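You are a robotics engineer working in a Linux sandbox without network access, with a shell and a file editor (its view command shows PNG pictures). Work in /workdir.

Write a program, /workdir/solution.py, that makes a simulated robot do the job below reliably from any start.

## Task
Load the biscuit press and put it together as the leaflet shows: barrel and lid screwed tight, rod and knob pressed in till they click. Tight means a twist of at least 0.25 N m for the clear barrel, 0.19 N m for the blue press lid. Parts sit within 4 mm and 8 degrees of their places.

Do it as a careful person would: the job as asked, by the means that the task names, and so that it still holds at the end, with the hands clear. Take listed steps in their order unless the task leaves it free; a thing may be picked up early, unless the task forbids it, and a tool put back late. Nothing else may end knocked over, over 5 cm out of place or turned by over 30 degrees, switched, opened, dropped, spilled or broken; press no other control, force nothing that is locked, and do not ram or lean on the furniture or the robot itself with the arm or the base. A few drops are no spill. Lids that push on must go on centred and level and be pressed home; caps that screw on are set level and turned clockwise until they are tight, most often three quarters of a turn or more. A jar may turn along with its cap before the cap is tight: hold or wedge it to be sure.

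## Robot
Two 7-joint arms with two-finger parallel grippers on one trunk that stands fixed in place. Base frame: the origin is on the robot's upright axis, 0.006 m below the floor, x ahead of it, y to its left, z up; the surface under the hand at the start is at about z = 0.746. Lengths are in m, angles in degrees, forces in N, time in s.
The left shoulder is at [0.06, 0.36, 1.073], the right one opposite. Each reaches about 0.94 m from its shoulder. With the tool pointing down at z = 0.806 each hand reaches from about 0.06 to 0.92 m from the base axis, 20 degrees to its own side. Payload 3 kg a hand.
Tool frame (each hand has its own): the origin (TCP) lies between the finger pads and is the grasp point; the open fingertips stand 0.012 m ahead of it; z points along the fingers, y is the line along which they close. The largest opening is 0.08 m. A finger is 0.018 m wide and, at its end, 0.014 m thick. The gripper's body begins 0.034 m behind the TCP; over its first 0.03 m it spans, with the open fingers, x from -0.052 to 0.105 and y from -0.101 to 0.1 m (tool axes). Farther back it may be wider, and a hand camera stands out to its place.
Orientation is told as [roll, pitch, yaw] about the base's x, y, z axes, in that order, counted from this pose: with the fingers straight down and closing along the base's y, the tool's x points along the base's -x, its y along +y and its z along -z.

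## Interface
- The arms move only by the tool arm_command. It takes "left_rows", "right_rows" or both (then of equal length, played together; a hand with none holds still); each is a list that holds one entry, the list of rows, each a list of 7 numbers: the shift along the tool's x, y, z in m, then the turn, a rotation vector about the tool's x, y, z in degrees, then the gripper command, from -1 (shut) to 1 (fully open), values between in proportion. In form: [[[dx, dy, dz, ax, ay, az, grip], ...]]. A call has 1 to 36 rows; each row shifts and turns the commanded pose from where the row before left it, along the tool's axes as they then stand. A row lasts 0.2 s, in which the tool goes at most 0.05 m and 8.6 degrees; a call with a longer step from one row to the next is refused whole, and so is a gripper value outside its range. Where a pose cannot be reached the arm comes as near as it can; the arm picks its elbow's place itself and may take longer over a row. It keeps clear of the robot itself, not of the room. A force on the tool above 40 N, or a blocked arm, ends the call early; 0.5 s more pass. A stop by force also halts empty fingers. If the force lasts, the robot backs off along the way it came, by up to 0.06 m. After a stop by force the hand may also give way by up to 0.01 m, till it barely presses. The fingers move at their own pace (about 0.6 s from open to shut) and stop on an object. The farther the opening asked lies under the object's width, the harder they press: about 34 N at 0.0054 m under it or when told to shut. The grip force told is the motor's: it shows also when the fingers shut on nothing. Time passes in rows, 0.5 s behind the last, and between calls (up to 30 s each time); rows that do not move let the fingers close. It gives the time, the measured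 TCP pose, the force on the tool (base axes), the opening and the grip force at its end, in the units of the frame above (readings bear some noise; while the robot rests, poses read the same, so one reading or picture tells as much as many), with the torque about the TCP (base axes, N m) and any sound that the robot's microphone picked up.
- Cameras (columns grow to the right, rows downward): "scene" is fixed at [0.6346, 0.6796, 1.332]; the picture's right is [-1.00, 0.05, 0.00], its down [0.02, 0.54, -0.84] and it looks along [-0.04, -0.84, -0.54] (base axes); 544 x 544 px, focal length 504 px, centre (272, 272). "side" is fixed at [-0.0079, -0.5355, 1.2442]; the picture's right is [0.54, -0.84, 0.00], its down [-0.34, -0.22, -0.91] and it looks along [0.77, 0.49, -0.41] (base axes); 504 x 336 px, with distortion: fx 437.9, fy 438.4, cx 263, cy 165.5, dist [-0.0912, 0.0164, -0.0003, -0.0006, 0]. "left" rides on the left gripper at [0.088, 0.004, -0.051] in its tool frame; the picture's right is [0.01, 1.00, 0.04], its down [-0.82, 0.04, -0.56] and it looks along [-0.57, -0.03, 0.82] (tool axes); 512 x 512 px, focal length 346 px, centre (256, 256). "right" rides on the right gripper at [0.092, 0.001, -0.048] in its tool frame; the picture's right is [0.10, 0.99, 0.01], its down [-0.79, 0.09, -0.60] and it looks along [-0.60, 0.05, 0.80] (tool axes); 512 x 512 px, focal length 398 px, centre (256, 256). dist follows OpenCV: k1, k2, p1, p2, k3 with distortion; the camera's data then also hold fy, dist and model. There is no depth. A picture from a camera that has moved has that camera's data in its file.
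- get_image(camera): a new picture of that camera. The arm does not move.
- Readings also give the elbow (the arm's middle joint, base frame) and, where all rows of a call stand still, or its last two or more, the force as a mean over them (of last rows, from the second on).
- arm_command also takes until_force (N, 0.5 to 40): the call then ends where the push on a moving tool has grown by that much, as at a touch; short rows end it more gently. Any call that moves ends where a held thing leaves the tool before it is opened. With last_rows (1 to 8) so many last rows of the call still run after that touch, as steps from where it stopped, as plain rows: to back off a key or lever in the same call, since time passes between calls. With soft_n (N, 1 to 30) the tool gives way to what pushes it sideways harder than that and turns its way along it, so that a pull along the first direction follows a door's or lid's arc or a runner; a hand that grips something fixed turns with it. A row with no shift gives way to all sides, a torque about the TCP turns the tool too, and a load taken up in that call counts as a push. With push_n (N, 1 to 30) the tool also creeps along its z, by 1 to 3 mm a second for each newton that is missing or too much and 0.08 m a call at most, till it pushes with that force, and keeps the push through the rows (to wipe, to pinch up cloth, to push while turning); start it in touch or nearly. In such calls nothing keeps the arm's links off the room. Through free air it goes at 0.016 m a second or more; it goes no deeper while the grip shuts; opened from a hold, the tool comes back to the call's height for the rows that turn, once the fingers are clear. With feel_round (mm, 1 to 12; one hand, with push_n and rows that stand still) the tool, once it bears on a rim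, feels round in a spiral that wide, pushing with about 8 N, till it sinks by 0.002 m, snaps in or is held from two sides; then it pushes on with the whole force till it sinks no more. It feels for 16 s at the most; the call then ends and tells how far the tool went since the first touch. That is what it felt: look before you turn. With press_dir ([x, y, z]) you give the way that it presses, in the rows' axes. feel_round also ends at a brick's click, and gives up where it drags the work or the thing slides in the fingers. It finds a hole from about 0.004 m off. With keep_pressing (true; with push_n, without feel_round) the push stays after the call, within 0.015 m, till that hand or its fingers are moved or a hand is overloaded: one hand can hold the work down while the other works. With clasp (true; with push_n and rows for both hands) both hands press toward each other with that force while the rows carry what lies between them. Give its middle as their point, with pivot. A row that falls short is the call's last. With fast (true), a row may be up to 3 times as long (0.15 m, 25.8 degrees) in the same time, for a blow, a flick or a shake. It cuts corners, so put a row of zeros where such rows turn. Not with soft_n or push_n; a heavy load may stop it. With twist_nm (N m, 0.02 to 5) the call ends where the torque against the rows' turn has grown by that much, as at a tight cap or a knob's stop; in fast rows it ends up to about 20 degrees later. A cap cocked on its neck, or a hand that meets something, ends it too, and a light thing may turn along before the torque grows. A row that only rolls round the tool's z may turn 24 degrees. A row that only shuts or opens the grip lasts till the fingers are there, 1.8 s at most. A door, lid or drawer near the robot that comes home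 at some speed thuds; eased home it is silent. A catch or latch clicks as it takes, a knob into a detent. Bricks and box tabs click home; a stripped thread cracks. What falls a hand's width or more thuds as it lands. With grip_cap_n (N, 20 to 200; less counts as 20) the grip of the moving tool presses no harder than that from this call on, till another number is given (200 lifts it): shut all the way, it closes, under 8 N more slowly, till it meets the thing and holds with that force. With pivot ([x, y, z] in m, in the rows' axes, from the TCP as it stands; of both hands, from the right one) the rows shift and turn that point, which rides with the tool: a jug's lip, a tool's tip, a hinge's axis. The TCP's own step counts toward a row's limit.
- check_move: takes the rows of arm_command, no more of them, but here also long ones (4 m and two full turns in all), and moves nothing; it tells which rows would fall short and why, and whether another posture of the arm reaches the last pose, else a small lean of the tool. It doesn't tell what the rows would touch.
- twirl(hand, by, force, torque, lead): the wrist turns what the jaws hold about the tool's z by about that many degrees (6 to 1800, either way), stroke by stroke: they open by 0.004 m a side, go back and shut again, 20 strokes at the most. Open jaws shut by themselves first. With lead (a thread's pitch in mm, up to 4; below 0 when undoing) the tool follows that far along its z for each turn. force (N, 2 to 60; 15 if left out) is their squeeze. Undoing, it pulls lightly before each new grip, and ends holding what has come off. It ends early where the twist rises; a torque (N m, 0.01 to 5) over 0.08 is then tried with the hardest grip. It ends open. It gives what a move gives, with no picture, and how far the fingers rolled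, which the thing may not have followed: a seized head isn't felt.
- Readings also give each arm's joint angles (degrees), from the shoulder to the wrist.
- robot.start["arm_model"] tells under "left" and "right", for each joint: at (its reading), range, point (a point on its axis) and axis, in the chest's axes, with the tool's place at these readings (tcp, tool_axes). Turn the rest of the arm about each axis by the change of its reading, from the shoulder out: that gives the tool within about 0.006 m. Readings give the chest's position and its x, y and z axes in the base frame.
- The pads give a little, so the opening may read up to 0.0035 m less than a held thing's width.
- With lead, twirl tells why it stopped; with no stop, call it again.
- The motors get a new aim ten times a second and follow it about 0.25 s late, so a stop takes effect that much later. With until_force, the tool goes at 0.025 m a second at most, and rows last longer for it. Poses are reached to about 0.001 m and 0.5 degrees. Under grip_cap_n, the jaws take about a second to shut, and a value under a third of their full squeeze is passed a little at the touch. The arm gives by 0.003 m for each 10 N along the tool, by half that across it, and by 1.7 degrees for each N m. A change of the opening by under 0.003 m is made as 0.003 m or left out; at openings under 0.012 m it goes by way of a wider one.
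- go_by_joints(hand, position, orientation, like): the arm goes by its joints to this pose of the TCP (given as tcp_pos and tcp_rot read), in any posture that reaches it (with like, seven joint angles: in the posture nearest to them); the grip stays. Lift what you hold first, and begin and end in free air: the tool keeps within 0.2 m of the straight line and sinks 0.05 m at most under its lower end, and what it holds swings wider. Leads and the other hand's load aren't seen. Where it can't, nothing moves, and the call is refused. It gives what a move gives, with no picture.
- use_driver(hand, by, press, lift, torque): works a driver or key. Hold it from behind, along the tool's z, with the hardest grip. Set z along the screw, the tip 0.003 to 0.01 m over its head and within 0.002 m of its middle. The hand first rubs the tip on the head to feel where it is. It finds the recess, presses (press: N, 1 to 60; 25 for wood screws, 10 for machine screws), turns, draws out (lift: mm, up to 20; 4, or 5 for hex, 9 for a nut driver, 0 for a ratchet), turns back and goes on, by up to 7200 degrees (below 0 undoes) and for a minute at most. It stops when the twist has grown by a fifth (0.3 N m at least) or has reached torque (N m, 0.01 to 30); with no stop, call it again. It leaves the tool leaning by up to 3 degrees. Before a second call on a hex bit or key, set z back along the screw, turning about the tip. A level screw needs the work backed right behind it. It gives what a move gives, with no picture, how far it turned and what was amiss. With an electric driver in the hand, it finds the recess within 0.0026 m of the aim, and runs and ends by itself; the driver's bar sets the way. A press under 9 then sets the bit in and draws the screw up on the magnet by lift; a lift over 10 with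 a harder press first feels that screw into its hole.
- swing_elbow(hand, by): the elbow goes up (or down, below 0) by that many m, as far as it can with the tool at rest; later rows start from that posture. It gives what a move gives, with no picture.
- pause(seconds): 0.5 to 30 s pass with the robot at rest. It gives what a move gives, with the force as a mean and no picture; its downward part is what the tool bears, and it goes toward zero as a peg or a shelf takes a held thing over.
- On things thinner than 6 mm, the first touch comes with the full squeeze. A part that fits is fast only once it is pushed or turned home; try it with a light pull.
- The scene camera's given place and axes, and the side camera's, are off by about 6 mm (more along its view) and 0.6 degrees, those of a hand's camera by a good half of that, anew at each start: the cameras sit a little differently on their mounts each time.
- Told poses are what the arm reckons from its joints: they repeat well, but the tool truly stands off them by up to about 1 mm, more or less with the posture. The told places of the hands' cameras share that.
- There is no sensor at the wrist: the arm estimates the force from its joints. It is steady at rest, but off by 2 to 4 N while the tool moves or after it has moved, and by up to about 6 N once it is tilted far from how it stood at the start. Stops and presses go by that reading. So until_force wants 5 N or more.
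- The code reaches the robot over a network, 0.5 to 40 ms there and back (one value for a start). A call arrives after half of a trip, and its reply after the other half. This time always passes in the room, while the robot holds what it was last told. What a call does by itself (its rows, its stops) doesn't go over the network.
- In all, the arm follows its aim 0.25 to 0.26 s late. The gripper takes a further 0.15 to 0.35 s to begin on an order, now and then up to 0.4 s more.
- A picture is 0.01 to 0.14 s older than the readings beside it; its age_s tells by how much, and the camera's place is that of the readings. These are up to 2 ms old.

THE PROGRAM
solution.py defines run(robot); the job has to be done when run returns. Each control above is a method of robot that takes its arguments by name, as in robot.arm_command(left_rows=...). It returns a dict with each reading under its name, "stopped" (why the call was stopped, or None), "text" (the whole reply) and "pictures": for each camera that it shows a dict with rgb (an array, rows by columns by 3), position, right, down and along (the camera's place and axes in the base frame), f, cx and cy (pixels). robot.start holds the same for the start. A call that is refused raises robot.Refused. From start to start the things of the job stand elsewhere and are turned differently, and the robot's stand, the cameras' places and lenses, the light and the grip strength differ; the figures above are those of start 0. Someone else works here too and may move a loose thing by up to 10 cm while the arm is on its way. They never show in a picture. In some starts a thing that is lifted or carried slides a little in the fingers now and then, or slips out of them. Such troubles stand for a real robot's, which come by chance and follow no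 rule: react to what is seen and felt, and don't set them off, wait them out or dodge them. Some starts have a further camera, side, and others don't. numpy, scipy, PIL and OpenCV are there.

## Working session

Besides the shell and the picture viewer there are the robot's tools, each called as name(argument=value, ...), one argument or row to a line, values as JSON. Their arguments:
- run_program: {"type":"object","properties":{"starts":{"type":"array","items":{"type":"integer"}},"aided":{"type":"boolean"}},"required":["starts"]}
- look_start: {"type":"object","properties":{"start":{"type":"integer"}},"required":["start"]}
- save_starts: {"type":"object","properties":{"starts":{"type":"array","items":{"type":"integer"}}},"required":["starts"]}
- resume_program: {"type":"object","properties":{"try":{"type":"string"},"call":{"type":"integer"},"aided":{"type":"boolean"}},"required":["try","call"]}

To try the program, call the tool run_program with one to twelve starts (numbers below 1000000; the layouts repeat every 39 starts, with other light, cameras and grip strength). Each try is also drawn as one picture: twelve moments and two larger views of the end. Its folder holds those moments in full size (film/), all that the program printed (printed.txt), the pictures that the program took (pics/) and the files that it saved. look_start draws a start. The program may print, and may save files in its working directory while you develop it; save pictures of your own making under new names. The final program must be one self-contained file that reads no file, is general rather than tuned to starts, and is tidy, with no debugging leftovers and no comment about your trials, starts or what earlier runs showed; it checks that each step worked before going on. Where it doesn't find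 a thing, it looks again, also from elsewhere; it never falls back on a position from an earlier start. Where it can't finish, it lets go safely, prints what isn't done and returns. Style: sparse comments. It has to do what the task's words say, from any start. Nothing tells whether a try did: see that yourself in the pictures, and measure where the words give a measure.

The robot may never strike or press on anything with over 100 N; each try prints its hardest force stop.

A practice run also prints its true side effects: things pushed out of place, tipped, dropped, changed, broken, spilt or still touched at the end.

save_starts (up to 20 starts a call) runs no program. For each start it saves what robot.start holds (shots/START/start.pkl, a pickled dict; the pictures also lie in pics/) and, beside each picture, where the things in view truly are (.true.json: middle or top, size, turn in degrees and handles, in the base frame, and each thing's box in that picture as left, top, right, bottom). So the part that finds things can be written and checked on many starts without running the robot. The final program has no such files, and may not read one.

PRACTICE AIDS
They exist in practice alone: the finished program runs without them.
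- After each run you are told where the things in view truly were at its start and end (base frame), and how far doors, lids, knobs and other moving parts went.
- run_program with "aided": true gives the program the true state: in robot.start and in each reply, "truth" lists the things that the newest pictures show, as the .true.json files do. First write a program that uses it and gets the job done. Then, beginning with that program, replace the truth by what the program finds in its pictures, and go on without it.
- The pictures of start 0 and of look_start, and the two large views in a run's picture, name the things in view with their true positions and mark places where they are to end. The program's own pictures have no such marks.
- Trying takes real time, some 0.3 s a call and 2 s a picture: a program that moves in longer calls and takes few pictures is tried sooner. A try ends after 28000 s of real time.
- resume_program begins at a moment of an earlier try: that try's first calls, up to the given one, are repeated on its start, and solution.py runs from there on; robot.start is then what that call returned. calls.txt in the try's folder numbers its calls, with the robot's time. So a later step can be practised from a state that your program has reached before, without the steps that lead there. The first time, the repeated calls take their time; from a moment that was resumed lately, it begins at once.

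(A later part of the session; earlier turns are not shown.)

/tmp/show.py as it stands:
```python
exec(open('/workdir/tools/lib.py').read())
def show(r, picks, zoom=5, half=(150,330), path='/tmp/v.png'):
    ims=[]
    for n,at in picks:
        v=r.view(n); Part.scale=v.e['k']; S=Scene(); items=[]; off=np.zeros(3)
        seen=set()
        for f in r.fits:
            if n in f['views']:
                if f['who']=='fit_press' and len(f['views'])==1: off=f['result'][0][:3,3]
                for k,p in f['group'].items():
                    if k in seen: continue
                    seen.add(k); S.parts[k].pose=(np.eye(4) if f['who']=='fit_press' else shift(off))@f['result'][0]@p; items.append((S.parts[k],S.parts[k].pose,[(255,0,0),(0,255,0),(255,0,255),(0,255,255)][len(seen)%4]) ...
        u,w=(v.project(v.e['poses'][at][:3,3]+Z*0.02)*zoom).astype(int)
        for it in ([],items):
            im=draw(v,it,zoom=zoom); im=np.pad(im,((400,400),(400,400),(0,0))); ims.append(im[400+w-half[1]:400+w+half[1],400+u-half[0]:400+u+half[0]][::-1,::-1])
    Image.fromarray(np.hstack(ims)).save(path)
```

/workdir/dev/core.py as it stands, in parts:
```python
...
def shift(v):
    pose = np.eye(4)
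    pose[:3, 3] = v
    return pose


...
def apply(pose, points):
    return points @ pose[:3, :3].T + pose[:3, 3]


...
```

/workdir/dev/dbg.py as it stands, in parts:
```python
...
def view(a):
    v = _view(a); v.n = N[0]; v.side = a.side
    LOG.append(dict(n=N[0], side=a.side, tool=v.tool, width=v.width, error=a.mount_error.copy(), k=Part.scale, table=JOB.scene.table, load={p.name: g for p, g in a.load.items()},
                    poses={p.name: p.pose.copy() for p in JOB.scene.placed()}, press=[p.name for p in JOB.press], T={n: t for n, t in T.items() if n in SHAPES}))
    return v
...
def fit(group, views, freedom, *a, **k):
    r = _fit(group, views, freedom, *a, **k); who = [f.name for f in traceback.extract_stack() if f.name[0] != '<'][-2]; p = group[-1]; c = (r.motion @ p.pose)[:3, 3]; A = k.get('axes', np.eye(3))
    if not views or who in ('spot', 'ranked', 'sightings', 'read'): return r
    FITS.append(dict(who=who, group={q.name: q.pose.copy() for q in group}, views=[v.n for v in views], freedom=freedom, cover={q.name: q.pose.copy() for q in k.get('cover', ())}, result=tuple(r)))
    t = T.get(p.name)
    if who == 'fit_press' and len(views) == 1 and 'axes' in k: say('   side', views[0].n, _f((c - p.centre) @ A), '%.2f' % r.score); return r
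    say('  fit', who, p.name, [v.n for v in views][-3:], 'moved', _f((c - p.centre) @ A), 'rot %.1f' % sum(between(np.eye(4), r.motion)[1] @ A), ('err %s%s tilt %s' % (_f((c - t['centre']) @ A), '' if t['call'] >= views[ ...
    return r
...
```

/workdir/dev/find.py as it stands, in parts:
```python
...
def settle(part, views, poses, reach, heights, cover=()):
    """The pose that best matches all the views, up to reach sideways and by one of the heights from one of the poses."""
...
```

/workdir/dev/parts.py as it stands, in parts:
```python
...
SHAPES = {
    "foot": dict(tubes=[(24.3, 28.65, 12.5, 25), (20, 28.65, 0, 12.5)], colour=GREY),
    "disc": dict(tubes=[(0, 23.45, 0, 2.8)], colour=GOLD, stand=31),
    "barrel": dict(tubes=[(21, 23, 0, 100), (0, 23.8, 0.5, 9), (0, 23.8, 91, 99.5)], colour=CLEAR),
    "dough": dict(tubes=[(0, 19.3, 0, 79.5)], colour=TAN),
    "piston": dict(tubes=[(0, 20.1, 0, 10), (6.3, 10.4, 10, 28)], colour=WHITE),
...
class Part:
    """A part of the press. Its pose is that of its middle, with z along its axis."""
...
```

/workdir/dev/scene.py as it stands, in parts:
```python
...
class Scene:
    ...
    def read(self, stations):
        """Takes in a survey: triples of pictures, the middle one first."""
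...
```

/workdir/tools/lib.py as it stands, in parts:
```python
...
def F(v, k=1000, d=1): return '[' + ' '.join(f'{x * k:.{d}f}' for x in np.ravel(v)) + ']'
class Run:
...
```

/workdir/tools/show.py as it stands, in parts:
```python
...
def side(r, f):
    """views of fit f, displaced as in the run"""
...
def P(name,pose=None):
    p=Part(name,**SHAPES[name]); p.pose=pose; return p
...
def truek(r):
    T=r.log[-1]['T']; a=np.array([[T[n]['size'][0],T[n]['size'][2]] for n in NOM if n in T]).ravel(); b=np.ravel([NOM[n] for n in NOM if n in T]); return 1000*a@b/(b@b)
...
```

View /tmp/a.png

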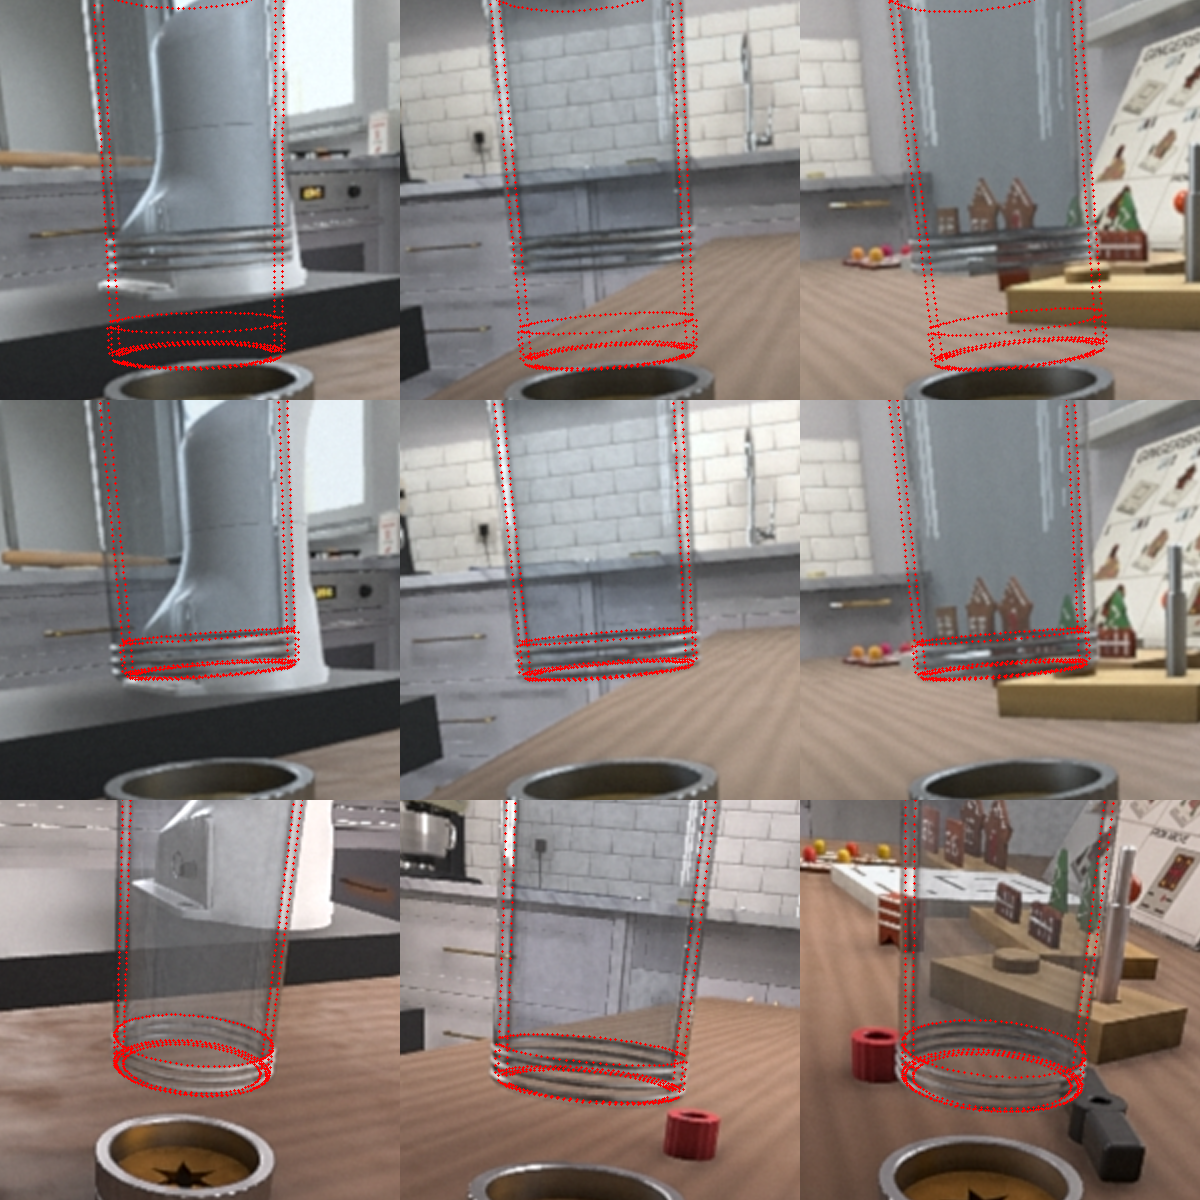

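```bash
cd /workdir && cat > /tmp/a.py <<'E'
exec(open('/workdir/tools/show.py').read())
models={'old':SHAPES['barrel']['tubes'],
'rings':[(21,23,0,100)]+[(0,23.6,z-.8,z+.8) for z in (2,5,8,92,95,98)],
'rings2':[(20.8,22.7,0,100)]+[(0,23.3,z-.8,z+.8) for z in (2,5,8,92,95,98)],
'band':[(20.8,22.7,0,100),(0,23.5,1.2,8.8),(0,23.5,91.2,98.8)]}
R=[Run(s) for s in '032_start140 033_start139 033_start140 033_start141 034_start138 034_start142 034_start143'.split()]
for name,tubes in models.items():
    SHAPES['barrel']['tubes']=tubes; out={'sight':[],'ly':[],'st':[]}
    for r in R:
        k=truek(r)
        for f in r.fits:
            if list(f['group'])!=['barrel'] or 'file' not in r.byn[f['views'][-1]]: continue
            t=np.array(r.byn[f['views'][-1]]['T']['barrel']['centre'])
            if f['who']=='sight' and len(f['views'])==3:
                vs=side(r,f); Part.scale=k; b=P('barrel',shift(t+[0.0012,-0.0012,0.001]))
                b.pose=settle(b,vs,[b.pose],0.005,np.arange(-0.026,0.005,0.001)); res=fit([b],vs,[.002,.002,.002,.5,.5,0,0],roam=0)
                p=res.motion@b.pose; out['sight'].append([*(apply(p,-Z*b.length/2)-(t-Z*b.length/2))*1e3,res.score])
            elif f['who']=='locate' and np.linalg.norm(f['group']['barrel'][:3,3]-t)<0.02:
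                vs=[r.view(n) for n in f['views']]; Part.scale=k; b=P('barrel',f['group']['barrel'])
                res=fit([b],vs,f['freedom'],(0.0005,0.05),roam=0.012); out['ly' if b.lying else 'st'].append([*((res.motion@b.pose)[:3,3]-t)*1e3,res.score])
    print(name)
    for kx,v in out.items(): v=np.array(v); print('  ',kx,len(v),'lat',F(np.hypot(v[:,0],v[:,1]),1),'z',F(v[:,2].mean(),1),'score',F(v[:,3],1,2))
E
python3 /tmp/a.py
```

```text
old
   sight 43 lat [1.3 1.3 1.3 1.3 1.3 1.3 1.3 1.3 1.3 1.3 1.3 1.3 0.5 0.5 0.5 0.5 0.5 0.5 0.5 0.5 0.5 0.5 0.5 0.5 1.4 0.8 0.8 0.8 0.8 0.8 0.8 0.8 0.8 0.8 0.8 0.8 0.8 0.8 1.6 1.3 0.8 0.7 1.8] z [0.8] score [0.57 0.57 0.57 0.57 0.57 0.57 0.57 0.57 0.57 0.57 0.57 0.57 0.62 0.62 0.62 0.62 0.62 0.62 0.62 0.62 0.62 0.62 0.62 0.62 0.52 0.39 0.47 0.47 0.47 0.47 0.47 0.47 0.47 0.47 0.47 0.47 0.47 0.47 0.36 0.32 0.59 0.59 0.60]
   ly 7 lat [0.7 0.6 0.4 0.4 1.1 0.4 1.0] z [0.2] score [0.41 0.47 0.45 0.49 0.47 0.49 0.51]
   st 7 lat [0.4 0.8 0.4 0.4 0.3 0.7 0.7] z [0.3] score [0.62 0.59 0.62 0.57 0.63 0.61 0.59]
rings
   sight 43 lat [2.0 2.0 2.0 2.0 2.0 2.0 2.0 2.0 2.0 2.0 2.0 2.0 1.3 1.3 1.3 1.3 1.3 1.3 1.3 1.3 1.3 1.3 1.3 1.3 1.1 1.7 0.9 0.9 0.9 0.9 0.9 0.9 0.9 0.9 0.9 0.9 0.9 0.9 1.2 1.8 1.9 1.4 1.5] z [0.4] score [0.57 0.57 0.57 0.57 0.57 0.57 0.57 0.57 0.57 0.57 0.57 0.57 0.61 0.61 0.61 0.61 0.61 0.61 0.61 0.61 0.61 0.61 0.61 0.61 0.56 0.42 0.48 0.48 0.48 0.48 0.48 0.48 0.48 0.48 0.48 0.48 0.48 0.48 0.38 0.32 0.64 0.64 0.57]
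   ly 7 lat [0.5 0.5 0.3 0.7 0.2 0.5 1.7] z [0.3] score [0.38 0.46 0.44 0.49 0.48 0.51 0.49]
   st 7 lat [1.6 0.6 0.8 1.1 0.2 0.6 1.3] z [0.7] score [0.61 0.56 0.60 0.57 0.65 0.63 0.59]
rings2
   sight 43 lat [1.5 1.5 1.5 1.5 1.5 1.5 1.5 1.5 1.5 1.5 1.5 1.5 1.4 1.4 1.4 1.4 1.4 1.4 1.4 1.4 1.4 1.4 1.4 1.4 1.9 1.8 0.8 0.8 0.8 0.8 0.8 0.8 0.8 0.8 0.8 0.8 0.8 0.8 2.6 2.1 1.1 2.1 1.6] z [0.4] score [0.56 0.56 0.56 0.56 0.56 0.56 0.56 0.56 0.56 0.56 0.56 0.56 0.61 0.61 0.61 0.61 0.61 0.61 0.61 0.61 0.61 0.61 0.61 0.61 0.55 0.42 0.46 0.46 0.46 0.46 0.46 0.46 0.46 0.46 0.46 0.46 0.46 0.46 0.38 0.32 0.66 0.63 0.57]
   ly 7 lat [0.4 1.0 0.6 0.9 0.7 0.7 1.1] z [0.5] score [0.37 0.45 0.44 0.49 0.47 0.50 0.47]
   st 7 lat [1.0 0.4 0.5 0.9 0.2 0.8 0.5] z [0.5] score [0.60 0.55 0.60 0.56 0.65 0.60 0.58]
band
   sight 43 lat [1.3 1.3 1.3 1.3 1.3 1.3 1.3 1.3 1.3 1.3 1.3 1.3 0.8 0.8 0.8 0.8 0.8 0.8 0.8 0.8 0.8 0.8 0.8 0.8 1.8 1.1 0.8 0.8 0.8 0.8 0.8 0.8 0.8 0.8 0.8 0.8 0.8 0.8 0.9 1.4 1.0 1.6 1.7] z [0.6] score [0.55 0.55 0.55 0.55 0.55 0.55 0.55 0.55 0.55 0.55 0.55 0.55 0.60 0.60 0.60 0.60 0.60 0.60 0.60 0.60 0.60 0.60 0.60 0.60 0.51 0.40 0.48 0.48 0.48 0.48 0.48 0.48 0.48 0.48 0.48 0.48 0.48 0.48 0.34 0.31 0.63 0.61 0.59]
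   ly 7 lat [0.4 0.7 0.4 0.5 1.7 0.5 1.2] z [0.4] score [0.39 0.45 0.44 0.48 0.45 0.48 0.50]
   st 7 lat [0.5 0.8 0.4 0.3 0.2 0.8 0.7] z [0.4] score [0.61 0.57 0.61 0.56 0.62 0.59 0.58]
```

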